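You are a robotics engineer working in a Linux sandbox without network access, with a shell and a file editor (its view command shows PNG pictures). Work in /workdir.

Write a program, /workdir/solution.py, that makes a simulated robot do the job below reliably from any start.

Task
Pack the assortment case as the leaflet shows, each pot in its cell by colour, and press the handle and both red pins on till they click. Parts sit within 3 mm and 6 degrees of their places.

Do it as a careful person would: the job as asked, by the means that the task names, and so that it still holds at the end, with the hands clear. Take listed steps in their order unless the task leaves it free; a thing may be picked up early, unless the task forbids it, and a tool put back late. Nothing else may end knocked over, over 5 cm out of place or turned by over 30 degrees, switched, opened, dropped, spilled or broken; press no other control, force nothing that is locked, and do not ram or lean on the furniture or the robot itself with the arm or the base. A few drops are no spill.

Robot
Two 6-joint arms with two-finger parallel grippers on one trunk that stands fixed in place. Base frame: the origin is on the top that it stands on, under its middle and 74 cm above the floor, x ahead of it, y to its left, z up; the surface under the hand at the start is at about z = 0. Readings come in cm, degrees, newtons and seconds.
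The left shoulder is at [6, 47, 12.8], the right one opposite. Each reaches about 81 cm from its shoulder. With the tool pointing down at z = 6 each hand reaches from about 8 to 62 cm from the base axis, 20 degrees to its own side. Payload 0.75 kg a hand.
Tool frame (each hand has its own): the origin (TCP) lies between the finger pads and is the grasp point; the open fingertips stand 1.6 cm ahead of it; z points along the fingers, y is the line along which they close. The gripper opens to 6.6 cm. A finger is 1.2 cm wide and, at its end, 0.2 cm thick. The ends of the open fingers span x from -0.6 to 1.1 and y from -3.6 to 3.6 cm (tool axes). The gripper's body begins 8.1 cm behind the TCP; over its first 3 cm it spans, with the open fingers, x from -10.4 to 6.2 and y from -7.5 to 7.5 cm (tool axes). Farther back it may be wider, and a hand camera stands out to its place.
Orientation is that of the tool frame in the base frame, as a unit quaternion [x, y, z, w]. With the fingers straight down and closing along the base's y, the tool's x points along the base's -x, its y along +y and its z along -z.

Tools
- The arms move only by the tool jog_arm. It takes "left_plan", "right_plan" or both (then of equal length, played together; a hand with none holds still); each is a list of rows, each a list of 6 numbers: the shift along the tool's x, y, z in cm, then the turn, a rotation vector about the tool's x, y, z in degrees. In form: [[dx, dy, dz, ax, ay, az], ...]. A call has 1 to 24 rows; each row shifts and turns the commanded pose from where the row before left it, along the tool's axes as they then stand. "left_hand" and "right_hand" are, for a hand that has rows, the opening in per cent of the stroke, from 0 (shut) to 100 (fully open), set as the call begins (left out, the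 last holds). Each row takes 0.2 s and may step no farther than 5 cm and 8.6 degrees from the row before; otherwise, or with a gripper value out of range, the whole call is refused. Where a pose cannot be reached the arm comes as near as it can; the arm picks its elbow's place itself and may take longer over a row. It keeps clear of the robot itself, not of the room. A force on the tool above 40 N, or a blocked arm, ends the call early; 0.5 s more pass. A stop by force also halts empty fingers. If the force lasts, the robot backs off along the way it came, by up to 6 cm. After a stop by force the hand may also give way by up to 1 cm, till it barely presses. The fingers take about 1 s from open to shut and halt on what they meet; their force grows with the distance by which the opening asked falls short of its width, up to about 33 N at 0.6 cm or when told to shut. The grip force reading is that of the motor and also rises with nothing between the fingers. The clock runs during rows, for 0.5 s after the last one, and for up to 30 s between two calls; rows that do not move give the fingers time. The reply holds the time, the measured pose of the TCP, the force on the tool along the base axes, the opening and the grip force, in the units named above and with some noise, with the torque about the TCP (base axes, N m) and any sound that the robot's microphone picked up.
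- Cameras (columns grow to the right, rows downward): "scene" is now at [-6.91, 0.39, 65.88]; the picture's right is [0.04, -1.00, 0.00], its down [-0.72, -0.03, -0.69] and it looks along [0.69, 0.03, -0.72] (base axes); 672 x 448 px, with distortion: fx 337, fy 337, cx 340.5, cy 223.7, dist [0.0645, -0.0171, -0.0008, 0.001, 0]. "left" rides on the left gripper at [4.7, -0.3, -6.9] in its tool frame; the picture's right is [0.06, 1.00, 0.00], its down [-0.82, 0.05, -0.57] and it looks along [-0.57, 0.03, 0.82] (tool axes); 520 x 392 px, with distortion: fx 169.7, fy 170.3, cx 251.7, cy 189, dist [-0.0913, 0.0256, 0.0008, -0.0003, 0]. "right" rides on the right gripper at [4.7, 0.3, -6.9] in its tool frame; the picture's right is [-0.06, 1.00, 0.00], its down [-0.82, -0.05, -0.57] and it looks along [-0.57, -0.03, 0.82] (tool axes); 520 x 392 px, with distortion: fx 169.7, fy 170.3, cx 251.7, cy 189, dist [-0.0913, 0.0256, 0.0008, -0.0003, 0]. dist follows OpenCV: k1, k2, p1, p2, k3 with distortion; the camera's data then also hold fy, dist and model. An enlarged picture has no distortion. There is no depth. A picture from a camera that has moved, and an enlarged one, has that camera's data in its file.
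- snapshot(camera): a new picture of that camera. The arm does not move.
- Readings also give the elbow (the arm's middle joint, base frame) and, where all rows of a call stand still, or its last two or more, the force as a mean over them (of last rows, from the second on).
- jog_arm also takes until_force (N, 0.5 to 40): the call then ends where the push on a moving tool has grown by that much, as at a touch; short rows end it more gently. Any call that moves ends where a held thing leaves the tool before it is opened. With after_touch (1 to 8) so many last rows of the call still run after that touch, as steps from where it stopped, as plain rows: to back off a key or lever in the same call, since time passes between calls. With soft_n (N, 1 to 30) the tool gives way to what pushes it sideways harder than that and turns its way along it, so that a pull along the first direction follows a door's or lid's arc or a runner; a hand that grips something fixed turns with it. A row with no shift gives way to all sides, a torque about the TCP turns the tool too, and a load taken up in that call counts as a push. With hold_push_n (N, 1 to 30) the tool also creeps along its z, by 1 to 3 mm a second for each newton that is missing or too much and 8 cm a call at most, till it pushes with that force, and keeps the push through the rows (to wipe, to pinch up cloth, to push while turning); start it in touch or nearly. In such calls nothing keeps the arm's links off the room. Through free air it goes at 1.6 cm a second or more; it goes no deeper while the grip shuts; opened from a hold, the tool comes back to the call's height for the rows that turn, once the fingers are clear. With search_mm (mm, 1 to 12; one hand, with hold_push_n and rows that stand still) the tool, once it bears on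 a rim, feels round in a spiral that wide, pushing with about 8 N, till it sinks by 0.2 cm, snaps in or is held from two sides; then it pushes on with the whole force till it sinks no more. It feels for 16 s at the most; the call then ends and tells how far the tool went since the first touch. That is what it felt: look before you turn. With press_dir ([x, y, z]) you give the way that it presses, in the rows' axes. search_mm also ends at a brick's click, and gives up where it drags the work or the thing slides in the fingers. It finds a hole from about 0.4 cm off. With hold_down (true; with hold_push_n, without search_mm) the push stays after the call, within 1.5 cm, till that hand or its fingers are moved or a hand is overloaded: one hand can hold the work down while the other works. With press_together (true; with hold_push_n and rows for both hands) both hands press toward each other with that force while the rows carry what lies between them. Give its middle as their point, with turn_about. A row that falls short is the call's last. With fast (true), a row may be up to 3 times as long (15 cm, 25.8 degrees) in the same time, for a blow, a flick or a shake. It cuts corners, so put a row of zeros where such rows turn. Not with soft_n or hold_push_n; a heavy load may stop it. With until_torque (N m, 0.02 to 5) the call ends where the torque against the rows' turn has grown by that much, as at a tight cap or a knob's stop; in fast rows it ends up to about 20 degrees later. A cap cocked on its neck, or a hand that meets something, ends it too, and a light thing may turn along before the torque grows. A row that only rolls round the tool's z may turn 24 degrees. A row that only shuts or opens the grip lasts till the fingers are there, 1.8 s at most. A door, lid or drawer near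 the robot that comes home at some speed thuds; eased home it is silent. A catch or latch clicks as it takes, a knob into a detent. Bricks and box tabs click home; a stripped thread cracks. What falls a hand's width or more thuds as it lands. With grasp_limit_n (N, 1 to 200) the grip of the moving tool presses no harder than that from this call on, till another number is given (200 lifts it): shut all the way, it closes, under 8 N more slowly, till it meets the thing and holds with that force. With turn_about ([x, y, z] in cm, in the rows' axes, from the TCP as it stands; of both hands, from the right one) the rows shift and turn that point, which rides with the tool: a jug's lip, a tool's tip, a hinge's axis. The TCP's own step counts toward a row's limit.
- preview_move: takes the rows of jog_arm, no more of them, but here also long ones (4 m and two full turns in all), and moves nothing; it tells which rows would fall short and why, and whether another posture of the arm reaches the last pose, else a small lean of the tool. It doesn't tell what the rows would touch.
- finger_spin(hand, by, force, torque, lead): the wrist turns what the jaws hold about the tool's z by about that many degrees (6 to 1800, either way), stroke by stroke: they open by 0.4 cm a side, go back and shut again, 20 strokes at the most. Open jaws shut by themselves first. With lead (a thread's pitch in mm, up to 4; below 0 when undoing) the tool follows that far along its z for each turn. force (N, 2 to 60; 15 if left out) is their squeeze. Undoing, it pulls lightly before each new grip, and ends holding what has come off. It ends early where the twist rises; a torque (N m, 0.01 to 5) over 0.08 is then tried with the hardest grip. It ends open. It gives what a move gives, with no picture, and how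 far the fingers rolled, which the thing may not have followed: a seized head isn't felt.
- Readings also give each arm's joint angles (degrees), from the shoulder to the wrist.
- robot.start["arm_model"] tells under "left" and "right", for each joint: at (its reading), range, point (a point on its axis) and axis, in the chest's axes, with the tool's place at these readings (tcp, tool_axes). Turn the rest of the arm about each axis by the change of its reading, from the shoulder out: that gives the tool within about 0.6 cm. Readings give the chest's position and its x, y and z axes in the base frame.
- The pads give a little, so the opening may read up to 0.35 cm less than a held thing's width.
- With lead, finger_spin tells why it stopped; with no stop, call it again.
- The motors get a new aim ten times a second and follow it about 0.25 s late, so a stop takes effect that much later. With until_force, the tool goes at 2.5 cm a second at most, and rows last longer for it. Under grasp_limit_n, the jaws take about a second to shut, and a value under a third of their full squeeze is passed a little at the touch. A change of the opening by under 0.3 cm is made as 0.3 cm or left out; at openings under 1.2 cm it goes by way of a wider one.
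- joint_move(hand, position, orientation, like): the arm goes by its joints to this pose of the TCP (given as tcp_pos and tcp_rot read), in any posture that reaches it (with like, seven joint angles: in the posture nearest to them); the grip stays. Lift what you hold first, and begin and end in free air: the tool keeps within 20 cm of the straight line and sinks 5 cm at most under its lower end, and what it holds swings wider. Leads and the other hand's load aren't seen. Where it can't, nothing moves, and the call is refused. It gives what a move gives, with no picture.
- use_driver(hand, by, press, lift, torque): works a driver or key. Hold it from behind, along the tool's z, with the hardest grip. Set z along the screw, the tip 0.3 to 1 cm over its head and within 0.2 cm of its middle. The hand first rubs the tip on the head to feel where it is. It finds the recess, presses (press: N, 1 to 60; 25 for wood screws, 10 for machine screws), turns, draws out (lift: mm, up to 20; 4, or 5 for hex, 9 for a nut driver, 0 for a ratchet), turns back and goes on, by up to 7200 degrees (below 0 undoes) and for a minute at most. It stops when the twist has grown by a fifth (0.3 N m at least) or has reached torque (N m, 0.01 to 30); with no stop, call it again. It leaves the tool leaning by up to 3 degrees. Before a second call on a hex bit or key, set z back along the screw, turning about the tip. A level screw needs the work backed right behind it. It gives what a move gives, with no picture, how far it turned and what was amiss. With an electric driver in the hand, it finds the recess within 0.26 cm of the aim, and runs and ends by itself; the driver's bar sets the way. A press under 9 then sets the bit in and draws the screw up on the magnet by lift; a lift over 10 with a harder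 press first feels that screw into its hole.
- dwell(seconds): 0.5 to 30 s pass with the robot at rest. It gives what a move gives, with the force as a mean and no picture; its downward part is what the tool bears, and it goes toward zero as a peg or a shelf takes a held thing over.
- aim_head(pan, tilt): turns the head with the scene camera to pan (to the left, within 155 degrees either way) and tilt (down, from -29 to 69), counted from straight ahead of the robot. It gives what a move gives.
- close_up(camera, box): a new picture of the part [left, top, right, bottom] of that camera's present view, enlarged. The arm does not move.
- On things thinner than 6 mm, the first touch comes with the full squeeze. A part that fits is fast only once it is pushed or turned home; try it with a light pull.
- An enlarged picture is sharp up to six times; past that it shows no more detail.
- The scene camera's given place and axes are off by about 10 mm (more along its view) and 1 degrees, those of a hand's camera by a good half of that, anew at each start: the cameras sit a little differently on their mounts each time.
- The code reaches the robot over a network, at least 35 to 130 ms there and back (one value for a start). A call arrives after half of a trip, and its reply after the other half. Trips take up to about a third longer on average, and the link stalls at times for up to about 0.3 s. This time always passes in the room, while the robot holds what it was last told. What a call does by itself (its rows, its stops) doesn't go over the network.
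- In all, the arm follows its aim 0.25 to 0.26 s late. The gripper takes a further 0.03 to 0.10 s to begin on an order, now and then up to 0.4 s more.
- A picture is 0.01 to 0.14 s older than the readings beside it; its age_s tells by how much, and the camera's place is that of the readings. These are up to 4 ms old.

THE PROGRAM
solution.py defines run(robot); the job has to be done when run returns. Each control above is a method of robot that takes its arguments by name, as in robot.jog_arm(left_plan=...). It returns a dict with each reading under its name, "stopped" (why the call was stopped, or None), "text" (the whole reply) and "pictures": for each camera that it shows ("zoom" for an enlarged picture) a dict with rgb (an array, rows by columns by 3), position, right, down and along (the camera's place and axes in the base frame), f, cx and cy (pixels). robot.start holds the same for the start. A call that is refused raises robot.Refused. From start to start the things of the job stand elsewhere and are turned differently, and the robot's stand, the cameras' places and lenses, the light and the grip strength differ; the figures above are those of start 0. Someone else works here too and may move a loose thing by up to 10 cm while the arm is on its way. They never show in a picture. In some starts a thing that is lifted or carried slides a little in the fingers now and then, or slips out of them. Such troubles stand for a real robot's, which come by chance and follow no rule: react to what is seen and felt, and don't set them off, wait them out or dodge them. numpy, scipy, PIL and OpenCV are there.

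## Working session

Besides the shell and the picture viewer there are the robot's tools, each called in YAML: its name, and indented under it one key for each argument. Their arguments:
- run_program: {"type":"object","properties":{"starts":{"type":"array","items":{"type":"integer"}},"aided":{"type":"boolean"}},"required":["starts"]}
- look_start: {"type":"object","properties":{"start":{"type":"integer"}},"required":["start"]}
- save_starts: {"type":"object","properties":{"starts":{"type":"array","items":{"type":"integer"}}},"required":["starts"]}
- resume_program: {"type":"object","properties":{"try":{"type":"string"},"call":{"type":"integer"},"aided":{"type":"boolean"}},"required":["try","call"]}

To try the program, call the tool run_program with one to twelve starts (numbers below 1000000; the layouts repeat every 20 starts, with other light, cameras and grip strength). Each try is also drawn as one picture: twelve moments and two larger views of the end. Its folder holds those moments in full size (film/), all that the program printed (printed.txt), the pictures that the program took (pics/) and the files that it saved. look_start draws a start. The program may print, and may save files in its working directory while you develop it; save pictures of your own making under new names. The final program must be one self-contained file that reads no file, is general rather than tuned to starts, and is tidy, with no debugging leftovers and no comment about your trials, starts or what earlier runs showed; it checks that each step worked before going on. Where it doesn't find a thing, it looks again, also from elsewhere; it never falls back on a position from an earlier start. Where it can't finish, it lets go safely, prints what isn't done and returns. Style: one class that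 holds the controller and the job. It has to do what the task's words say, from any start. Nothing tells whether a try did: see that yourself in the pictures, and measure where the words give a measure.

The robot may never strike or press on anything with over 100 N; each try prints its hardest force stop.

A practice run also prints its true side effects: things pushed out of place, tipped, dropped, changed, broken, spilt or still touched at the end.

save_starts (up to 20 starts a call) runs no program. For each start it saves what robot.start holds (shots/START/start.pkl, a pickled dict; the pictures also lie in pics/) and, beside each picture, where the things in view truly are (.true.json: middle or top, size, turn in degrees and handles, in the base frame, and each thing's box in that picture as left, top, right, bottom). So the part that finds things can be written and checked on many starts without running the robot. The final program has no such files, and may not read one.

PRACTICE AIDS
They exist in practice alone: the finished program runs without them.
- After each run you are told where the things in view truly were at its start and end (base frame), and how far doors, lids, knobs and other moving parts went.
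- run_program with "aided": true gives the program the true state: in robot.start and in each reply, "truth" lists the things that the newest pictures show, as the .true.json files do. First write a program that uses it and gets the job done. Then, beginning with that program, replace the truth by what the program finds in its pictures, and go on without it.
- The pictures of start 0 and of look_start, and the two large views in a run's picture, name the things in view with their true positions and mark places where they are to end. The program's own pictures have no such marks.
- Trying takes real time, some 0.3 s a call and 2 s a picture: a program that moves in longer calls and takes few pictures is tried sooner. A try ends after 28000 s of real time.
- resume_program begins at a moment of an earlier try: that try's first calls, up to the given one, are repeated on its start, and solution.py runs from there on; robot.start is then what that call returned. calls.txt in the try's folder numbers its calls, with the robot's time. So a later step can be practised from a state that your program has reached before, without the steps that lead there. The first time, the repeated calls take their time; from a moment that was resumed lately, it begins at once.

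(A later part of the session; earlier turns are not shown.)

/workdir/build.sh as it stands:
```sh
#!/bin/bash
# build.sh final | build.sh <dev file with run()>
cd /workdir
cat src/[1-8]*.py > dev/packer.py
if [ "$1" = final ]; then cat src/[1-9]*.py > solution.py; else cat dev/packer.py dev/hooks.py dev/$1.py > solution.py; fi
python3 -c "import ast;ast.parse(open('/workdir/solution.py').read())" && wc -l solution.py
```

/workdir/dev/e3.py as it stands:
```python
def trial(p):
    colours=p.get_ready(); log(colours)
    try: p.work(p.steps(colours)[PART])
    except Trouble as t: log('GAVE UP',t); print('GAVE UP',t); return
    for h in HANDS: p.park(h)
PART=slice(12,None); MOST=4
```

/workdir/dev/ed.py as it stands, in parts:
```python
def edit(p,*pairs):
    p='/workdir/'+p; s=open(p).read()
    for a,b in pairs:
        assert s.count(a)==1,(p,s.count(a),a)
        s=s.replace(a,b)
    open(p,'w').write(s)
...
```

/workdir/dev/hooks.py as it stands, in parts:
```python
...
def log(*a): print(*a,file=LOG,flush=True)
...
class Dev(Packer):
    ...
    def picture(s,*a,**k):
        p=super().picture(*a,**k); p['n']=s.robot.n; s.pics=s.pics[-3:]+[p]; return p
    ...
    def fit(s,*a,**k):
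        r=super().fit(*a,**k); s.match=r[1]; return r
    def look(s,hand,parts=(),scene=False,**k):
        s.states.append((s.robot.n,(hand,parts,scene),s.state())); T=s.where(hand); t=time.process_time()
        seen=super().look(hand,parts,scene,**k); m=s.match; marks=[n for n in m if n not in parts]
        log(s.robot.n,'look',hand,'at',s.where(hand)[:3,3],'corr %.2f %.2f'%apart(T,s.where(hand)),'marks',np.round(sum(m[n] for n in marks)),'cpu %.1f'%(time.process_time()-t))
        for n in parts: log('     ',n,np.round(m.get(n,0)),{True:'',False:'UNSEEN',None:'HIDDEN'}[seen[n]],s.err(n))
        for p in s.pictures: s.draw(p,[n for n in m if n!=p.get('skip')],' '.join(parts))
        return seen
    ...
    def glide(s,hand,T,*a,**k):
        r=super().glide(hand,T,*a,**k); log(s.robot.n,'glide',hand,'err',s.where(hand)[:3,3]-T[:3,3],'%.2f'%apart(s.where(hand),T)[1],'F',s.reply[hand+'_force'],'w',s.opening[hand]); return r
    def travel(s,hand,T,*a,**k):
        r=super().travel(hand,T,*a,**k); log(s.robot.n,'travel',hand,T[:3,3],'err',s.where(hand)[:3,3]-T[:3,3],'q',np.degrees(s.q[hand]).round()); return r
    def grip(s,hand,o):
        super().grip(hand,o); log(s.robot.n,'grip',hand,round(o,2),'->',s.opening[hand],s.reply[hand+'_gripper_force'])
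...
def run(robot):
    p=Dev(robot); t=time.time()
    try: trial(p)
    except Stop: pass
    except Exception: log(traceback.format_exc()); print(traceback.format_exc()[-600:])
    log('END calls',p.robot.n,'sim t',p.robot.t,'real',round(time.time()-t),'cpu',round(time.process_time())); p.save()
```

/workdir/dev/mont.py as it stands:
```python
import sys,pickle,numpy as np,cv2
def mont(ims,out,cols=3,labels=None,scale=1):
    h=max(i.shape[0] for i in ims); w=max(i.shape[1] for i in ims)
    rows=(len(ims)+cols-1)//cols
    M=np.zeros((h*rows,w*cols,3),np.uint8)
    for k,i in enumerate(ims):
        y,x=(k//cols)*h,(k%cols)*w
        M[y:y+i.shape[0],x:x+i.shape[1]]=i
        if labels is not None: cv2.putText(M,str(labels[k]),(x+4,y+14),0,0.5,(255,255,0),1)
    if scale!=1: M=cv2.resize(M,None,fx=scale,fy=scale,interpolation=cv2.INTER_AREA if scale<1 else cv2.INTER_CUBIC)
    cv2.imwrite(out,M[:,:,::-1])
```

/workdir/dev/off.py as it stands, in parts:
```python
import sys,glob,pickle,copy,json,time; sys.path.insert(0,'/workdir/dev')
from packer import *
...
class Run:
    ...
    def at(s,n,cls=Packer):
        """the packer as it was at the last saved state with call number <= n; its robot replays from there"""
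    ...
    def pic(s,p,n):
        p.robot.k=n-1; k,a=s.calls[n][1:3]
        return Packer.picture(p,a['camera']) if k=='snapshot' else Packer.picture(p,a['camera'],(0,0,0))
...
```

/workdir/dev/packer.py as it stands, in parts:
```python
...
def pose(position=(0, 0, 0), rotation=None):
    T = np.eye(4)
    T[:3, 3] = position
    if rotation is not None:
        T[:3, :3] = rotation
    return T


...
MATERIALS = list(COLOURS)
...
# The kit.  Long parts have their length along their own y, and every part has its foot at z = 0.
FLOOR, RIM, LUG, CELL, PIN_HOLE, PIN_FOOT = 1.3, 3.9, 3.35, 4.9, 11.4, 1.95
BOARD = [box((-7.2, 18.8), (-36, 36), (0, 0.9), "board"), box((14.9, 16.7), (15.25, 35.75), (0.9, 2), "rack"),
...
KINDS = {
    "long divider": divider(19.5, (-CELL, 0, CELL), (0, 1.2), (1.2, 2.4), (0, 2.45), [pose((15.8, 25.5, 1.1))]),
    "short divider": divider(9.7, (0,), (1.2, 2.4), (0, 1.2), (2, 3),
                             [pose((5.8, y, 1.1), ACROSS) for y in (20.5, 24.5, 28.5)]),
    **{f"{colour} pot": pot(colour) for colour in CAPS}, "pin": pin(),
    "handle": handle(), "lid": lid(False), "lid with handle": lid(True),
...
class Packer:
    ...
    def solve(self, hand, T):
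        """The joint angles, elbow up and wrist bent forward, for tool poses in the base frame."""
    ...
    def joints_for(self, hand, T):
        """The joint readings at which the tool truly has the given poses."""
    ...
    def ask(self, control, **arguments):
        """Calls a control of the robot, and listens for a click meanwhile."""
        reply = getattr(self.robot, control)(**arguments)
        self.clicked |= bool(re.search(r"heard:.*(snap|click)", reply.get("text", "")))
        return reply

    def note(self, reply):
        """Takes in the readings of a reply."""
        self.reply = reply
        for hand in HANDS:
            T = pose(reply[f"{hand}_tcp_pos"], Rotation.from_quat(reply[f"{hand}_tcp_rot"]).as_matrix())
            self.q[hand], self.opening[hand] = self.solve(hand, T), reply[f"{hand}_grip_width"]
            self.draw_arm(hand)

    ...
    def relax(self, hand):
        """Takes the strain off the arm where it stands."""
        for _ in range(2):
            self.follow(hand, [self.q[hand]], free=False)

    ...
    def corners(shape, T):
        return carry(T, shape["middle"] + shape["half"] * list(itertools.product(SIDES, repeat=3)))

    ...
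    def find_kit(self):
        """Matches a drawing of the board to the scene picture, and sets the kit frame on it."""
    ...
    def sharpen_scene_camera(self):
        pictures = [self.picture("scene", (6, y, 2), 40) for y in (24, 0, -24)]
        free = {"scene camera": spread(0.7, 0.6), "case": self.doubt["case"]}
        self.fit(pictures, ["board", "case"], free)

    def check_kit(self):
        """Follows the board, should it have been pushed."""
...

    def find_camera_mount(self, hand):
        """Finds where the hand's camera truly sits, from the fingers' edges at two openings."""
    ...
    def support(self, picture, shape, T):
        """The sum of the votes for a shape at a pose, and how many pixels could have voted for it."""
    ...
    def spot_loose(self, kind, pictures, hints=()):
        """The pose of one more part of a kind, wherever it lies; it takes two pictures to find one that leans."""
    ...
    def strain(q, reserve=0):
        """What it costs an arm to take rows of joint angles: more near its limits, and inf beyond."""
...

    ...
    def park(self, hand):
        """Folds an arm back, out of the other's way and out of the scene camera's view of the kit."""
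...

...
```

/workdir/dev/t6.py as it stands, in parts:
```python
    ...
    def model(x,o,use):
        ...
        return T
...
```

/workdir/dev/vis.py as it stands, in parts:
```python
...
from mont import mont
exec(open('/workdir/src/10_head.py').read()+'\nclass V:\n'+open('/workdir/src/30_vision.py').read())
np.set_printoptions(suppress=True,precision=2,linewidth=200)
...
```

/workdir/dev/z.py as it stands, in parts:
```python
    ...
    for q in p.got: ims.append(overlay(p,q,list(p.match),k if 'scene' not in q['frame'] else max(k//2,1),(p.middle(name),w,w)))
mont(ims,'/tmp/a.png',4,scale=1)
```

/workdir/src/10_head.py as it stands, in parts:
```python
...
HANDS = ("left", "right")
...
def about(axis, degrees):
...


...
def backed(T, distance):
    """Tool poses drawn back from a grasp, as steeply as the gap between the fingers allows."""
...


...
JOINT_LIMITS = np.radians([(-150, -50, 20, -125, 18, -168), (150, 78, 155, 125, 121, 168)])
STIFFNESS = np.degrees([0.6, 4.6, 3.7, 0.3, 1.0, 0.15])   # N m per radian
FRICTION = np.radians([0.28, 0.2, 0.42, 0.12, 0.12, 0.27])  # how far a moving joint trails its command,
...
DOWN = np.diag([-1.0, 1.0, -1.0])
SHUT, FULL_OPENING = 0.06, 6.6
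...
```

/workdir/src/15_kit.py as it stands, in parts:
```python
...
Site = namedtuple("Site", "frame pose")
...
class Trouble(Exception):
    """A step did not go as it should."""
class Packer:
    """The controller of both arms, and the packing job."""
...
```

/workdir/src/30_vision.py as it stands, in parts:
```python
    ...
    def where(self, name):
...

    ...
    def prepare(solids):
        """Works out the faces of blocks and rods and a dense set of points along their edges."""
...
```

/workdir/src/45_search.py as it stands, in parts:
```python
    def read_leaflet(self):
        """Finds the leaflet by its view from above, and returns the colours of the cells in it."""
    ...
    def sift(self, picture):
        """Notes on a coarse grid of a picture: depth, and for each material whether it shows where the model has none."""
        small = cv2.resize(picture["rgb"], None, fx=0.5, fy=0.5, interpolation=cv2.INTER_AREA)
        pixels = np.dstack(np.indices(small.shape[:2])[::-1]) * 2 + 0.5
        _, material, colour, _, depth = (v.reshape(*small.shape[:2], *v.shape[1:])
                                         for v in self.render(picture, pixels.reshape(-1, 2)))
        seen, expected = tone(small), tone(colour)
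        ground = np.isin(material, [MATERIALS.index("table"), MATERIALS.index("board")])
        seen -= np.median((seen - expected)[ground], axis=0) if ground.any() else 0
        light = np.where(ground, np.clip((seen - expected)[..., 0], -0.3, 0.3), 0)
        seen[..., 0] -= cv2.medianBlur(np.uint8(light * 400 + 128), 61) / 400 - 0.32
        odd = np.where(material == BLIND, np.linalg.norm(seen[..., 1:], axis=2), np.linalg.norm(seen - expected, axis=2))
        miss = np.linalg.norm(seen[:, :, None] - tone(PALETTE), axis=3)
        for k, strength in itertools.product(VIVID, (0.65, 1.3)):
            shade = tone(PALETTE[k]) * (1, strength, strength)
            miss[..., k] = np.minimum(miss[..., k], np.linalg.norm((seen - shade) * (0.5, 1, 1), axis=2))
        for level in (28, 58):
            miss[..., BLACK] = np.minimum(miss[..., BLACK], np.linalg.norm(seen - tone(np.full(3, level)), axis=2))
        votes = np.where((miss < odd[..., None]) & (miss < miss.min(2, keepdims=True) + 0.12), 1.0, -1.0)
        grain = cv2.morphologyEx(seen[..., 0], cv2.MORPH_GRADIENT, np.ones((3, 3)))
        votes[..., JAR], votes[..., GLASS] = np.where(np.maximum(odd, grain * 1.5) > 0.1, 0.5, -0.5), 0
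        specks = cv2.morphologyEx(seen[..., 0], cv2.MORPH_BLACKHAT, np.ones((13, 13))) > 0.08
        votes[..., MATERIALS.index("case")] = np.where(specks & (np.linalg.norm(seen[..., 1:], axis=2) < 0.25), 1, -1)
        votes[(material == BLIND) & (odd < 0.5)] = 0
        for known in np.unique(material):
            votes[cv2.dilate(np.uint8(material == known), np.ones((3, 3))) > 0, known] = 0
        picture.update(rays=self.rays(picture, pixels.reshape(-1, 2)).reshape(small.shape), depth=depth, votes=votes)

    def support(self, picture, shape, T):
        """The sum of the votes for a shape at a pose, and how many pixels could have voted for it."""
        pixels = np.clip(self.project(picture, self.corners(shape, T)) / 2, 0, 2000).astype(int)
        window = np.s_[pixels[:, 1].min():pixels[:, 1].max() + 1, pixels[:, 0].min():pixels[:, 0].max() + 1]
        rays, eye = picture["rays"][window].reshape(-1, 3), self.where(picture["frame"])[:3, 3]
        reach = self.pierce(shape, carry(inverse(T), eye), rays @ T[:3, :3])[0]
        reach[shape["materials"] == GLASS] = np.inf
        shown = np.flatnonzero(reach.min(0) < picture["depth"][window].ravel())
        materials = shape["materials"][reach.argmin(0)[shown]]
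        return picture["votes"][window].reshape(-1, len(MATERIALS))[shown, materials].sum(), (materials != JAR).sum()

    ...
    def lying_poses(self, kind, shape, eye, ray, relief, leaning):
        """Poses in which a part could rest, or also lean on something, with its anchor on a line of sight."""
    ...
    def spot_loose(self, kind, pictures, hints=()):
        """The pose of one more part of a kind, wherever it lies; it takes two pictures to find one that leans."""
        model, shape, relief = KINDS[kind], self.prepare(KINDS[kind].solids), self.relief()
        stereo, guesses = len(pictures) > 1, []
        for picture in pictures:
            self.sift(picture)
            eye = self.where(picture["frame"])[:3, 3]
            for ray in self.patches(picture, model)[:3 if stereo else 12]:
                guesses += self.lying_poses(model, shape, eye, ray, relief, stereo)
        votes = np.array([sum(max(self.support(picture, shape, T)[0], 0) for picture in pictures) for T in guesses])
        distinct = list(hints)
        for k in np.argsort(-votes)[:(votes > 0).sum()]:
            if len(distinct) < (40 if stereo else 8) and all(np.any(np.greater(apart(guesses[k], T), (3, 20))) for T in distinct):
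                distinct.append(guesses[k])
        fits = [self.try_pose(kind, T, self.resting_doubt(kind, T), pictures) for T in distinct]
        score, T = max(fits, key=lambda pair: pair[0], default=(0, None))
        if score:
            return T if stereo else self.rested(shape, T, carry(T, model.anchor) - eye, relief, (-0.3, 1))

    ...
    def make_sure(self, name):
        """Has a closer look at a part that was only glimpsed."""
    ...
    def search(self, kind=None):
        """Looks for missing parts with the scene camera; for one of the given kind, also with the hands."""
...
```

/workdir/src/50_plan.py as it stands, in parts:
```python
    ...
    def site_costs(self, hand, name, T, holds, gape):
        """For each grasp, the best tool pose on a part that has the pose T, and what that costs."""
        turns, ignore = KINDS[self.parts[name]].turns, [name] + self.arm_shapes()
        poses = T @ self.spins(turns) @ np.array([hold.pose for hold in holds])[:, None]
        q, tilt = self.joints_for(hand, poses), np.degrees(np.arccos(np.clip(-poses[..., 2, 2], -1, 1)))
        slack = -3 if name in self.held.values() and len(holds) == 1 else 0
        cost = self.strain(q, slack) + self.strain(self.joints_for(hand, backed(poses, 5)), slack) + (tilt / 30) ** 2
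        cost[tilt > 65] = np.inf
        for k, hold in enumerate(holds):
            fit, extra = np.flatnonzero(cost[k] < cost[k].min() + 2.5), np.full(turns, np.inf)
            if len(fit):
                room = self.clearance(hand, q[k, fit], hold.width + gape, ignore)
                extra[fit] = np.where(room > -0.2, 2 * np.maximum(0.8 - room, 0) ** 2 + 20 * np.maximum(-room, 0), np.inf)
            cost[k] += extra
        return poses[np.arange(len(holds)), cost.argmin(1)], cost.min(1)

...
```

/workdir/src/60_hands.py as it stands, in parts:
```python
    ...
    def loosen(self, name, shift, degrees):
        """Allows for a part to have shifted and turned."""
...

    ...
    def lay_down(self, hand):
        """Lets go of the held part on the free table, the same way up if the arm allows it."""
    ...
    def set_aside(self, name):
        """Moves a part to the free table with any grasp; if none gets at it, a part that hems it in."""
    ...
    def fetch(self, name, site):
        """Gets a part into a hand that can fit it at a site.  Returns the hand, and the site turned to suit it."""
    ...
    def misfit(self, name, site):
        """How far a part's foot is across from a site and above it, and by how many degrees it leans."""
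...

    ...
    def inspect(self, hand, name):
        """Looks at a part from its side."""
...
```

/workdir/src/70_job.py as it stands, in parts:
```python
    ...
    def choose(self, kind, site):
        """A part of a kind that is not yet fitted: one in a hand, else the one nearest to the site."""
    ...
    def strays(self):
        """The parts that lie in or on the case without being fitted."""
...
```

```bash
cd /workdir && head -30 runs/012_start8/log.txt | cut -c1-200; python3 - <<'E'
import sys; sys.path.insert(0,'dev')
from off import *
r=Run('012_start8')
m=r.D['start']['arm_model']['left']; print({k:m[k] for k in ('at','range')})
p=r.at(30)
for n in (5,20,60,100):
    c=r.calls[n][3]
    if 'left_tcp_pos' in c:
        T=pose(c['left_tcp_pos'],Rotation.from_quat(c['left_tcp_rot']).as_matrix()); print(np.degrees(p.solve('left',T)),c['left_joint angles'])
print(p.lengths); print([(s[0],s[1] if isinstance(s[1],str) else s[1] and s[1][:2]) for s in r.D['states']][:12])
E
```

```text
3 travel left [22. 50. 20.] err [-0.01  0.03  0.08] q [ 11. -27. 117.  -0.  90.  11.]
6 travel right [ 22. -50.  20.] err [ 0.11 -0.03  0.09] q [-11. -26. 117.  -0.  90. -11.]
18 gather: missing ['lid'] cpu 14.6
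     new red pot 2 est-true [ 0.13 -0.11 -0.07] true [  9.8 -39.5   1.6] yaw -178.0/4.2 tilt 88/90.2
     new handle 1 est-true [-0.01 -0.   -0.02] true [-4.  27.1  1.7] yaw 71.0/71.1 tilt 90/86.8
20 travel left [ 0. 14. 20.] err [ 0.05  0.02 -0.18] q [-48.   7.  89.   0.  84.  -5.]
21 grip left 6.6 -> 6.59 0.2
23 grip left 2.5 -> 2.44 0.1
25 grip left 6.6 -> 6.59 0.0
26 look left at [-2.7  13.76 19.96] corr 2.75 2.83 marks [ 718. 1032.  377.] cpu 0.2
27 travel left [ 4. 24. 14.] err [-0.03  0.11 -0.19] q [-27.   8. 100.   1.  73. -67.]
28 look left at [ 3.51 24.19 13.79] corr 0.47 0.69 marks [470. 673. 237.] cpu 0.1
30 travel left [ 2. 12. 14.] err [0.09 0.05 0.13] q [-53.  27.  77.  17.  91.  45.]
31 look left at [ 2.1  12.26 14.08] corr 0.22 0.44 marks [ 837. 1070.  505.] cpu 0.1
33 travel left [ 0. 18. 16.] err [-0.03  0.04  0.01] q [-51.  -2. 110.  24.  59. -61.]
34 look left at [-0.11 18.05 16.02] corr 0.09 0.23 marks [579. 884. 277.] cpu 0.1
36 travel left [-5.77 42.2  20.  ] err [-0.03  0.02  0.04] q [  8. -18. 112.   2.  88.  10.]
38 travel right [  0. -14.  20.] err [ 0.01 -0.13 -0.02] q [60. 35. 51.  0. 94. 13.]
39 grip right 6.6 -> 6.59 0.0
41 grip right 2.5 -> 2.44 0.1
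43 grip right 6.6 -> 6.59 0.0
44 look right at [ -1.49 -14.01  20.21] corr 1.55 1.00 marks [ 749. 1022.  439.] cpu 0.2
45 travel right [  4. -24.  14.] err [ 0.05 -0.15  0.01] q [47. 26. 76. -1. 78. 85.]
46 look right at [  4.29 -23.91  13.92] corr 0.35 0.78 marks [540. 605. 388.] cpu 0.1
48 travel right [  2. -12.  14.] err [0.11 0.   0.09] q [ 63.  60.  21. -15. 114. -42.]
49 look right at [  2.03 -11.92  14.01] corr 0.14 0.29 marks [ 937. 1140.  578.] cpu 0.2
51 travel right [  0. -18.  16.] err [ 0.05  0.01 -0.06] q [ 66.  22.  82. -25.  67.  72.]
52 look right at [ -0.01 -18.03  15.98] corr 0.08 0.44 marks [707. 877. 472.] cpu 0.1
54 travel right [ -9.26 -57.74  20.  ] err [ 0.06 -0.06  0.13] q [-10. -27. 117.  -1.  90.  -9.]
['blue', 'yellow', 'green', 'red', 'red', 'blue', 'yellow', 'green']
{'at': [40.61, 7.54, 0.0, 81.84, 0.01, 91.9, 40.38], 'range': [[-175.0, 175.0], [-104.0, 70.0], [0.0, 0.0], [2.0, 178.0], [-175.0, 175.0], [-105.0, 126.0], [-175.0, 175.0]]}
[ 10.89 -26.73 116.85  -0.13  89.79  11.24] [-10.9, -38.0, 0.0, 128.1, 0.2, 89.8, -11.2]
[-47.62   7.43  88.95   0.05  83.51  -4.81] [47.6, -3.8, 0.0, 100.1, 0.0, 83.6, 4.7]
[-46.69   8.96  97.32  -9.75  64.95  15.57] [46.7, -2.3, 0.0, 108.5, 9.6, 65.0, -15.6]
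[-86.3   34.79  59.55  19.32  58.78  44.71] [86.3, 23.6, 0.0, 70.7, -19.3, 58.8, -44.6]
{'left': (0, np.float64(30.587098587476387), np.float64(30.001128312115195), 0, 0, np.float64(19.974999374217763)), 'right': (0, np.float64(30.587226091948907), np.float64(29.995154608703054), 0, 0, np.float64(19.97553253357717))}
[(15, 'gather'), (25, ('left', ())), (27, ('left', ())), (30, ('left', ())), (33, ('left', ())), (43, ('right', ())), (45, ('right', ())), (48, ('right', ())), (51, ('right', ())), (57, 'gather'), (58, 'gather'), (61, ('left', ()))]
```

```bash
cd /workdir && ./build.sh e3 && cat > /tmp/l.py <<'E'
import sys; sys.path.insert(0,'/workdir/dev')
from off import *
class P(Packer):
    def try_pose(s,kind,T,doubt,pics):
        f=s.fit; m=[]
        def g(*a): r=f(*a); m.append(list(r[1].values())[0]); return r
        s.fit=g; sc,T2=super().try_pose(kind,T,doubt,pics); del s.fit
        sh=s.prepare(KINDS[kind].solids)
        if kind=='lid': print(T[:3,3],'%.0f'%np.degrees(np.arctan2(T[1,0],T[0,0])),'->',T2[:3,3],'%.0f'%np.degrees(np.arctan2(T2[1,0],T2[0,0])),round(sc),m[0],[s.support(p,sh,T2) for p in pics])
        return sc,T2
r=Run('012_start8'); p=r.at(57,P); print(p.info)
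truth=r.D['start']['truth']; O=np.array([x for x in truth if x['name']=='long divider'][0]['centre'])-[15.8,25.5,2.3]
print([(np.array(x['centre'])-O,x['yaw']) for x in truth if 'lid' in x['name'].split()])
pics=[r.pic(p,k) for k in (55,56,57)]
for q in pics:
    print(p.spot_loose('lid',[q]))
V=lambda q,k: cv2.resize(np.uint8(q['votes'][...,k]*100+128),None,fx=2,fy=2,interpolation=0)[...,None].repeat(3,2)
mont([q['rgb'].astype(np.uint8) for q in pics[1:]]+[V(q,MATERIALS.index('case')) for q in pics[1:]],'/tmp/a.png',2,scale=1)
E
python3 /tmp/l.py
```

```text
1950 solution.py
gather
[(array([14.2, -1. ,  3.2]), 88.0)]
[  5.45 -31.59   1.8 ] 12 -> [  4.47 -31.73   2.28] 0 0 [ 46.   135.   -11.39] [(np.float64(-2.0), np.int64(70))]
[ -0.13 -25.78   3.1 ] -48 -> [ -0.   -25.82   3.04] -47 0 [ 27.   126.   -28.53] [(np.float64(35.0), np.int64(71))]
[  1.91 -13.09   3.56] -162 -> [  1.25 -12.88   4.5 ] -161 0 [ 32.   158.   -35.47] [(np.float64(23.0), np.int64(72))]
[  7.89 -20.69   1.8 ] -120 -> [  7.79 -20.15   1.95] -112 0 [ 33.   187.   -49.72] [(np.float64(-19.0), np.int64(61))]
[  3.69 -38.03   3.  ] 150 -> [  4.68 -38.91   3.08] 139 0 [ 15.    95.   -26.47] [(np.float64(-6.0), np.int64(71))]
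[  6.49 -22.94   3.  ] -78 -> [  6.52 -22.99   2.75] -75 0 [ 31.   147.   -31.42] [(np.float64(20.0), np.int64(66))]
[  1.62 -14.38   1.8 ] -132 -> [  1.47 -14.29   1.98] -132 0 [ 33.   147.   -31.25] [(np.float64(22.0), np.int64(66))]
[  7.4  -26.23   1.8 ] -60 -> [  7.97 -26.5    1.45] -59 0 [ 32.   125.   -19.99] [(np.float64(21.0), np.int64(63))]
None
[-6.76 25.68  0.9 ] 162 -> [-6.94 25.71  0.63] 162 0 [30.   98.   -5.02] [(np.float64(87.0), np.int64(87))]
[-6.82 25.34  0.9 ] -24 -> [-6.69 25.42  0.88] -24 0 [29.   95.   -7.34] [(np.float64(77.0), np.int64(81))]
[-5.46 24.93  0.9 ] 138 -> [-5.7  25.17  0.67] 141 0 [ 19.   107.   -25.07] [(np.float64(67.0), np.int64(81))]
[-5.35 25.03  0.9 ] 0 -> [-5.73 25.07  1.07] -6 0 [ 24.   106.   -24.26] [(np.float64(59.0), np.int64(83))]
[-8.62 18.73  0.9 ] -12 -> [-8.65 18.7   1.02] -9 0 [ 23.   113.   -26.42] [(np.float64(27.0), np.int64(83))]
[-8.8  30.07  1.5 ] -120 -> [-8.7  30.21  1.66] -124 0 [ 16.   97.  -25.5] [(np.float64(28.0), np.int64(93))]
[-8.62 25.78  0.9 ] -168 -> [-8.67 26.02  1.05] -171 0 [ 19.   121.   -32.21] [(np.float64(27.0), np.int64(91))]
[-4.85 22.1   2.  ] 96 -> [-5.08 21.86  1.94] 91 0 [ 28.   135.   -28.34] [(np.float64(11.0), np.int64(83))]
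None
[  7.38 -20.17   1.8 ] 60 -> [  7.88 -20.53   1.78] 60 0 [ 36.   164.   -31.01] [(np.float64(38.0), np.int64(62))]
[  1.56 -14.36   1.8 ] -132 -> [  1.51 -14.3    1.93] -131 0 [ 29.   145.   -30.35] [(np.float64(24.0), np.int64(67))]
[  2.13 -13.13   3.18] -162 -> [  1.76 -12.93   3.82] -162 0 [ 29.   157.   -37.15] [(np.float64(24.0), np.int64(73))]
[  8.16 -20.4    1.8 ] -126 -> [  8.33 -20.68   1.27] -120 0 [ 31.   162.   -33.64] [(np.float64(34.0), np.int64(60))]
[ 11.45 -26.1    1.8 ] 6 -> [ 11.24 -25.9    1.75] 6 0 [ 14.    85.   -24.63] [(np.float64(17.0), np.int64(33))]
[  9.61 -25.8    1.8 ] -24 -> [  9.83 -25.81   1.76] -16 0 [ 18.    84.   -18.41] [(np.float64(21.0), np.int64(29))]
[  7.76 -22.34   1.8 ] 90 -> [  7.63 -22.41   1.46] 89 0 [ 23.   135.   -34.04] [(np.float64(16.0), np.int64(60))]
[  6.91 -22.72   2.5 ] -84 -> [  6.88 -22.55   2.59] -83 0 [ 18.   118.   -34.92] [(np.float64(17.0), np.int64(63))]
None
```

View /tmp/a.png

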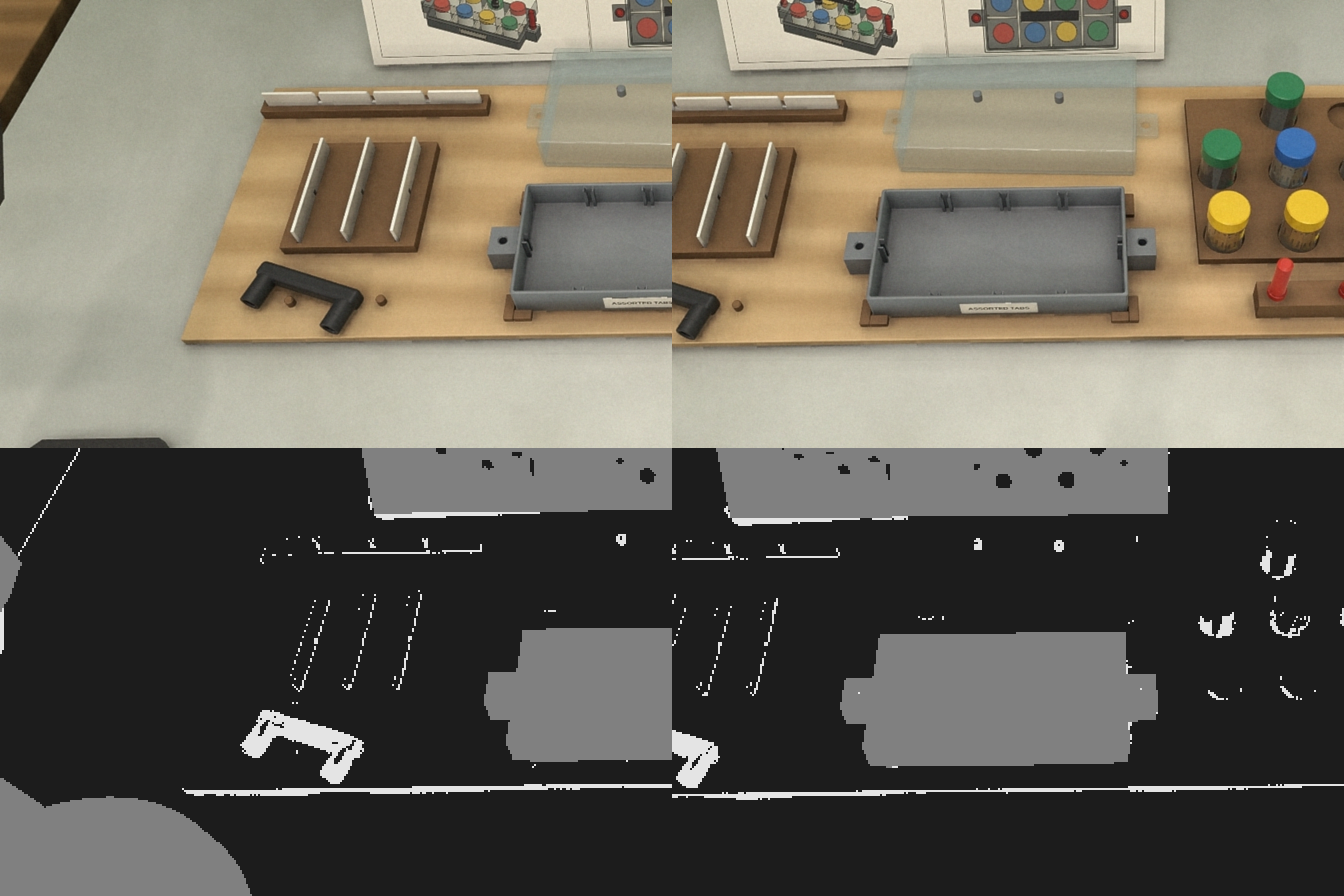

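```bash
cd /workdir && cat dev/ed.py && cat > /tmp/e.py <<'E'
import sys; sys.path.insert(0,'/workdir/dev')
from ed import *
edit('src/10_head.py',
 ('1.3, 3.9, 3.35, 4.9, 11.4, 1.95','1.3, 3.9, 3.35, 4.9, 11.4, 2.08'),
 ('STIFFNESS =','LAST_RESERVE = np.array([3, 3, 10, 3, 3, 3])  # degrees beyond these that serve once a part is in the hand\nSTIFFNESS ='))
edit('src/50_plan.py',
 ('slack = -3 if name in self.held.values() and len(holds) == 1 else 0','slack = -LAST_RESERVE if name in self.held.values() and len(holds) == 1 else 0'))
edit('src/45_search.py',
 ('''        votes[..., MATERIALS.index("case")] = np.where(specks & (np.linalg.norm(seen[..., 1:], axis=2) < 0.25), 1, -1)
''','''        specks &= (np.linalg.norm(seen[..., 1:], axis=2) < 0.25) & (cv2.erode(np.uint8(ground), np.ones((3, 3))) > 0)
        votes[..., MATERIALS.index("case")] = np.where(specks, 1, -1)
'''),
 ('''    def support(self, picture, shape, T):
        """The sum of the votes for a shape at a pose, and how many pixels could have voted for it."""
''','''    def support(self, picture, shape, T, stride=1):
        """The sum of the votes for a shape at a pose, and how many pixels could have voted for it."""
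'''),
 ('''        window = np.s_[pixels[:, 1].min():pixels[:, 1].max() + 1, pixels[:, 0].min():pixels[:, 0].max() + 1]
''','''        window = tuple(slice(along.min(), along.max() + 1, stride) for along in pixels.T[::-1])
'''),
 ('''guesses += self.lying_poses(model, shape, eye, ray, relief, stereo)
        votes = np.array([sum(max(self.support(picture, shape, T)[0], 0) for picture in pictures) for T in guesses])
''','''guesses += self.lying_poses(model, shape, eye, ray, relief, stereo and model.grasps)
        stride = 3 if stereo and model.area > 15 else 1
        votes = np.array([sum(max(self.support(picture, shape, T, stride)[0], 0) for picture in pictures) for T in guesses])
'''))
E
python3 /tmp/e.py && ./build.sh e3 && python3 /tmp/l.py | cut -c1-170
```

```text
def edit(p,*pairs):
    p='/workdir/'+p; s=open(p).read()
    for a,b in pairs:
        assert s.count(a)==1,(p,s.count(a),a)
        s=s.replace(a,b)
    open(p,'w').write(s)
def cut(p,a,b,new):
    p='/workdir/'+p; s=open(p).read(); i=s.index(a); j=s.index(b,i) if b else len(s); open(p,'w').write(s[:i]+new+s[j:])Traceback (most recent call last):
  File "/tmp/e.py", line 3, in <module>
    edit('src/10_head.py',
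    ~~~~^^^^^^^^^^^^^^^^^^
     ('1.3, 3.9, 3.35, 4.9, 11.4, 1.95','1.3, 3.9, 3.35, 4.9, 11.4, 2.08'),
     ^^^^^^^^^^^^^^^^^^^^^^^^^^^^^^^^^^^^^^^^^^^^^^^^^^^^^^^^^^^^^^^^^^^^^^
     ('STIFFNESS =','LAST_RESERVE = np.array([3, 3, 10, 3, 3, 3])  # degrees beyond these that serve once a part is in the hand\nSTIFFNESS ='))
     ^^^^^^^^^^^^^^^^^^^^^^^^^^^^^^^^^^^^^^^^^^^^^^^^^^^^^^^^^^^^^^^^^^^^^^^^^^^^^^^^^^^^^^^^^^^^^^^^^^^^^^^^^^^^^^^^^^^^^^^^^^^^^^^^^^^^^^^^^^
  File "/workdir/dev/ed.py", line 4, in edit
    assert s.count(a)==1,(p,s.count(a),a)
           ^^^^^^^^^^^^^
AssertionError: ('/workdir/src/10_head.py', 0, '1.3, 3.9, 3.35, 4.9, 11.4, 1.95')
```

```bash
cd /workdir && grep -ln "PIN_FOOT =\|^STIFFNESS" src/* ; grep -n "PIN_FOOT =\|^STIFFNESS" src/*; sed -i "s#edit('src/10_head.py',#edit('src/10_head.py',) if 0 else None\nedit('src/10_head.py',#" /tmp/e.py; head -c 600 src/15_kit.py
```

```text
src/10_head.py
src/15_kit.py
src/10_head.py:137:STIFFNESS = np.degrees([0.6, 4.6, 3.7, 0.3, 1.0, 0.15])   # N m per radian
src/15_kit.py:3:FLOOR, RIM, LUG, CELL, PIN_HOLE, PIN_FOOT = 1.3, 3.9, 3.35, 4.9, 11.4, 1.95

# The kit.  Long parts have their length along their own y, and every part has its foot at z = 0.
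FLOOR, RIM, LUG, CELL, PIN_HOLE, PIN_FOOT = 1.3, 3.9, 3.35, 4.9, 11.4, 1.95
BOARD = [box((-7.2, 18.8), (-36, 36), (0, 0.9), "board"), box((14.9, 16.7), (15.25, 35.75), (0.9, 2), "rack"),
         box((0.4, 11.2), (19, 30), (0.9, 2), "rack"), box((-0.8, 16.4), (-32.9, -16.1), (0.9, 1.8), "rack"),
         box((-5.8, -3.6), (-28.75, -20.25), (0.9, 3), "rack")]
CASE = [box((-5.1, 5.1), (-10, 10), (0.9, FLOOR), "case")]
for s in SIDES:
    BOARD += [box((t * 3.9, t * 6.1), (s * 10.2, s * 11), (0.9, 1
```

```bash
cd /workdir && python3 - <<'E'
s=open('/tmp/e.py').read()
s=s.replace("edit('src/10_head.py',) if 0 else None\n","").replace("""edit('src/10_head.py',
 ('1.3, 3.9, 3.35, 4.9, 11.4, 1.95','1.3, 3.9, 3.35, 4.9, 11.4, 2.08'),
""","""edit('src/15_kit.py',('1.3, 3.9, 3.35, 4.9, 11.4, 1.95','1.3, 3.9, 3.35, 4.9, 11.4, 2.08'))
edit('src/10_head.py',
""")
s+='''
edit('src/45_search.py',
("""    def two_views(self, point, width):
        \\"\\"\\"Pictures of a place from a free hand and from the scene camera.\\"\\"\\"
""","""    def hover(self, point, width):
        \\"\\"\\"Brings a free hand to where its camera shows a place of some width, and returns that hand.\\"\\"\\"
"""),
("""        self.look(hand)
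        return [self.picture(camera""","""        return hand

    def two_views(self, point, width):
        \\"\\"\\"Pictures of a place from a free hand and from the scene camera.\\"\\"\\"
        hand = self.hover(point, width)
        self.look(hand)
        return [self.picture(camera"""))
edit('src/60_hands.py',
("        if grasp.width == 2.4:\\n","        if np.ptp(self.corners(self.shapes[name], self.where(name))[:, 2]) < 0.7:\\n"),
("""    def arrive(self""","""    def sits(self, name, site):
        \\"\\"\\"Whether a part is down at a site and level.  Only pots have room to stand off their places.\\"\\"\\"
        across, height, lean = self.misfit(name, site)
        rise = abs(self.where(name)[2, 1]) * self.shapes[name]["half"][1]
        return across < (0.2 if "pot" in name else 0.35) and height < 0.25 and lean < 4.5 and rise < 0.28

    def verify(self, name, site):
        if not self.sits(name, site):
            self.seated.pop(name, None)
            raise Trouble(f"the {name} sits askew")

    def arrive(self"""),
("""        across, height, lean = self.misfit(name, site)
        if across > 0.2 or height > 0.25 or lean > 4:
            raise Trouble(f"the {name} stands askew in its cell")
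""","        self.verify(name, site)\\n"),
("""        across, height, lean = self.misfit(name, site)
        if across > 0.3 or height > 0.2 or abs(self.where(name)[2, 1]) * half > 0.25:
            raise Trouble(f"the {name} sits askew")
""","        self.verify(name, site)\\n"),
("""        across, height, lean = self.misfit(name, site)
        if across > 0.25 or height > 0.2 or lean > 1.5:
            raise Trouble("the lid sits askew")
""","        self.verify(name, site)\\n"),
("""        across, height, lean = self.misfit(name, site)
        if across > 0.3 or height > 0.25 or lean > 5:
            raise Trouble(f"the {name} sits askew")
""","        self.verify(name, site)\\n"))
cut('src/70_job.py','    def get_ready(self):','    def steps(self','''+repr('''    def survey(self):
        """Finds the kit and returns the leaflet's colours, with the head turned another way if need be."""
        for hand in HANDS:
            self.park(hand)
        for pan, tilt in ((0, 55), (0, 48), (12, 52), (-12, 52)):
            self.note(self.ask("aim_head", pan=pan, tilt=tilt))
            try:
                self.find_kit()
                self.sharpen_scene_camera()
                return self.read_leaflet()
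            except Trouble as trouble:
                self.report(trouble)
        raise Trouble("the kit and its leaflet cannot be made out")

    def calibrate(self, hand):
        """Learns the errors of an arm and its camera from several views of the kit."""
        s = np.sign(self.shoulder[hand][1])
        self.travel(hand, pose((0, s * 14, 20), about(Z, -s * 45) @ DOWN))
        self.find_camera_mount(hand)
        self.grip(hand, FULL_OPENING)
        self.look(hand)
        for point, yaw, tilt in (((4, s * 24, 14), 40, 0), ((2, s * 12, 14), -100, 20), ((0, s * 18, 16), 0, -25)):
            T = pose(point, about(Z, s * yaw) @ about(Y, tilt) @ DOWN)
            if np.isfinite(self.strain(self.joints_for(hand, T), -LAST_RESERVE)):
                self.travel(hand, T)
                self.look(hand)
        self.park(hand)

    def get_ready(self):
        """Finds the kit and its parts, and calibrates the arms.  Returns the leaflet's steps."""
        colours = self.survey()
        self.kit = Counter(["long divider", "pin", "pin", "handle", "lid"] + 3 * ["short divider"])
        self.kit.update(f"{colour} pot" for colour in colours)
        self.search()
        for hand in HANDS:
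            self.persist(3, self.calibrate, hand)
        return self.steps(colours)

''')+''')
cut('src/70_job.py','    def install(self',None,'''+repr('''    def review(self):
        """Looks over the case to make sure that its pots, or else its lid and pins, are still in their places."""
        names = [name for name in self.seated if name in self.parts and "divider" not in name]
        names = [name for name in names if "pot" not in name] or names
        hand = self.hover(np.array([0, 0, 8]), 24)
        for name in names:
            self.loosen(name, 0.08, 0.8)
        seen = self.look(hand, ["case", *names], True)
        for name in names:
            if not (seen[name] and self.sits(name, self.seated[name].site)):
                self.inspect(hand, name)
                self.verify(name, self.seated[name].site)

    def install(self, step):
        """Fits one part at its site."""
        if step.kind in ("handle", "lid with handle") and not any(self.held.values()):
            self.review()
        site = Site(self.choose("lid", step.site), step.site.pose) if step.kind == "handle" else step.site
        name = self.choose(step.kind, site)
        for stray in set(self.strays()) - {name} if step.kind != "pin" else ():
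            self.make_sure(stray)
            self.set_aside(stray)
            raise Trouble(f"the {stray} was in the way")
        step.fit(*self.fetch(name, site))
        self.seated[name] = step

    def advance(self, steps):
        """Takes the first step that is not done.  Returns True when all are, and a last look confirms it."""
        for step in self.undone(steps)[:1]:
            return self.install(step)
        self.review()
        return True

    def recover(self):
        """Gets the hands up and away from the work after something went wrong."""
        for hand in HANDS:
            if self.where(hand)[2, 3] < 13:
                self.relax(hand)
                self.glide(hand, backed(self.where(hand), 3.5), 0.6, free=False)
        self.check_kit()

    def report(self, trouble):
        print(f"Trying again: {trouble}.")

    def persist(self, tries, action, *arguments):
        """Carries out an action, and again from a safe place as long as it goes wrong, up to some tries."""
        for attempt in range(1, tries + 1):
            try:
                if attempt > 1:
                    self.recover()
                return action(*arguments)
            except (Trouble, self.robot.Refused, np.linalg.LinAlgError) as trouble:
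                if attempt == tries:
                    raise Trouble(trouble) from None
                self.report(trouble)

    def stand_clear(self):
        """Lays down whatever a hand still holds, and folds both arms back."""
        for hand in sorted(HANDS, key=lambda hand: bool(self.held[hand])):
            if self.held[hand]:
                self.lay_down(hand)
            self.park(hand)

    def pack(self):
        """Does the whole job, or as much of it as can be done in order."""
        steps = []
        try:
            steps = self.get_ready()
            if not any(self.persist(12, self.advance, steps) for _ in range(2 * len(steps))):
                raise Trouble("parts keep coming out of their places")
            print("The case is packed, closed and pinned.")
        except Trouble as trouble:
            undone = ", ".join(step.title for step in self.undone(steps)) or "the last check"
            print(f"Stopping: {trouble}.  Not done: {undone if steps else 'the whole job'}.")
        try:
            self.persist(3, self.stand_clear)
        except Trouble as trouble:
            print(f"The arms are not folded back: {trouble}.")
''')+''')
open('src/90_run.py','w').write('\\n\\ndef run(robot):\\n    Packer(robot).pack()\\n')
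open('dev/e3.py','w').write("""def trial(p):
    if PART != slice(0,None):
        f=p.steps; p.steps=lambda c: f(c)[PART]
    p.pack()
PART=slice(0,None); MOST=10
""")
edit('dev/hooks.py',("    def lay_down(s,hand):","    def review(s):\\n        log(s.robot.n,'===== review'); super().review()\\n    def lay_down(s,hand):"),
("TRUE.get(s.parts.get(name),'assortment case')","TRUE.get(s.parts.get(name),'assortment case')+''"))
'''
open('/tmp/e.py','w').write(s)
E
python3 /tmp/e.py && ./build.sh e3 && python3 /tmp/l.py | cut -c1-170
```

```text
2018 solution.py
gather
[(array([14.2, -1. ,  3.2]), 88.0)]
[17.17 -6.21  0.9 ] 66 -> [17.45 -6.03  0.67] 65 0 [32.   68.    0.61] [(np.float64(14.0), np.int64(54))]
[17.46 -4.37  0.9 ] 96 -> [17.49 -3.91  1.05] 101 0 [ 36.   105.   -10.44] [(np.float64(14.0), np.int64(55))]
[14.99 -1.32  0.9 ] 162 -> [14.21 -1.01  0.95] 178 314 [81.   91.   49.03] [(np.float64(14.0), np.int64(28))]
[16.29 -2.07  0.9 ] 138 -> [16.52 -2.34  1.22] 130 0 [33.   88.   -8.01] [(np.float64(15.0), np.int64(53))]
[12.77 -1.32  0.9 ] -162 -> [12.13 -1.45  1.27] -154 0 [33.   67.    4.01] [(np.float64(14.0), np.int64(28))]
[16.29 -7.42  0.9 ] 42 -> [16.11 -7.43  1.11] 38 0 [35.   79.   -1.03] [(np.float64(16.0), np.int64(58))]
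[ 10.   -42.78   3.  ] 18 -> [ 10.02 -43.15   3.15] 18 0 [  8.    74.   -26.57] [(np.float64(-17.0), np.int64(66))]
[  5.97 -41.47   3.  ] -54 -> [  6.16 -41.87   3.1 ] -53 0 [  9.   67.  -22.4] [(np.float64(-15.0), np.int64(73))]
[[-1.   -0.03 -0.01 14.23]
 [ 0.03 -1.    0.   -1.01]
 [-0.01  0.    1.    0.93]
 [ 0.    0.    0.    1.  ]]
[14.07 -1.13  0.9 ] 0 -> [14.31 -0.97  0.82] -2 290 [70.   78.   46.58] [(np.float64(15.0), np.int64(29))]
[15.53 -0.82  0.9 ] 24 -> [15.19 -1.61  0.87] 18 0 [ 18. 100. -25.] [(np.float64(-23.0), np.int64(27))]
[16.74  0.06  0.9 ] 48 -> [17.09  0.33  1.01] 52 0 [31.   75.   -0.35] [(np.float64(15.0), np.int64(35))]
[11.33 -0.27  1.28] -42 -> [11.52 -0.21  1.43] -40 0 [28.   61.    1.76] [(np.float64(16.0), np.int64(30))]
[17.49  3.58  0.9 ] 108 -> [17.33  4.21  1.07] 116 0 [29.   64.    1.66] [(np.float64(16.0), np.int64(57))]
[17.65  2.09  0.9 ] 84 -> [17.86  1.85  0.9 ] 78 0 [30.  63.   7.3] [(np.float64(5.0), np.int64(57))]
[16.74  4.88  0.9 ] 132 -> [17.02  5.04  0.86] 133 0 [27.   72.   -3.57] [(np.float64(15.0), np.int64(54))]
[[ 1.    0.03 -0.01 14.19]
 [-0.03  1.   -0.   -1.  ]
 [ 0.01  0.    1.    0.95]
 [ 0.    0.    0.    1.  ]]
[13.89 -1.07  0.9 ] 180 -> [14.3  -0.98  0.83] 178 609 [146.   166.    95.57] [(np.float64(34.0), np.int64(56))]
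[14.14 -1.16  0.9 ] 0 -> [14.29 -0.98  0.85] -2 588 [141.   159.    91.02] [(np.float64(34.0), np.int64(56))]
[17.31 -5.78  0.9 ] 72 -> [17.29 -5.9   0.83] 69 0 [32.   88.   -6.21] [(np.float64(22.0), np.int64(52))]
[16.3  -7.35  0.9 ] 42 -> [16.33 -7.18  1.21] 45 0 [ 32.   111.   -15.89] [(np.float64(22.0), np.int64(52))]
[17.41 -3.92  0.9 ] 102 -> [17.72 -3.86  0.79] 101 0 [ 33.   107.   -12.69] [(np.float64(22.0), np.int64(53))]
[16.8  -2.56  0.9 ] 126 -> [17.31 -2.74  0.81] 120 0 [36.   96.   -5.11] [(np.float64(22.0), np.int64(53))]
[17.72  2.82  0.9 ] 96 -> [17.7   3.4   1.07] 103 0 [ 25.    90.   -12.39] [(np.float64(12.0), np.int64(55))]
[17.06  4.56  0.9 ] 126 -> [16.59  5.13  1.26] 135 0 [ 31.   113.   -16.71] [(np.float64(12.0), np.int64(54))]
[[-1.   -0.03 -0.01 14.21]
 [ 0.03 -1.   -0.   -0.99]
 [-0.01 -0.    1.    0.94]
 [ 0.    0.    0.    1.  ]]
```

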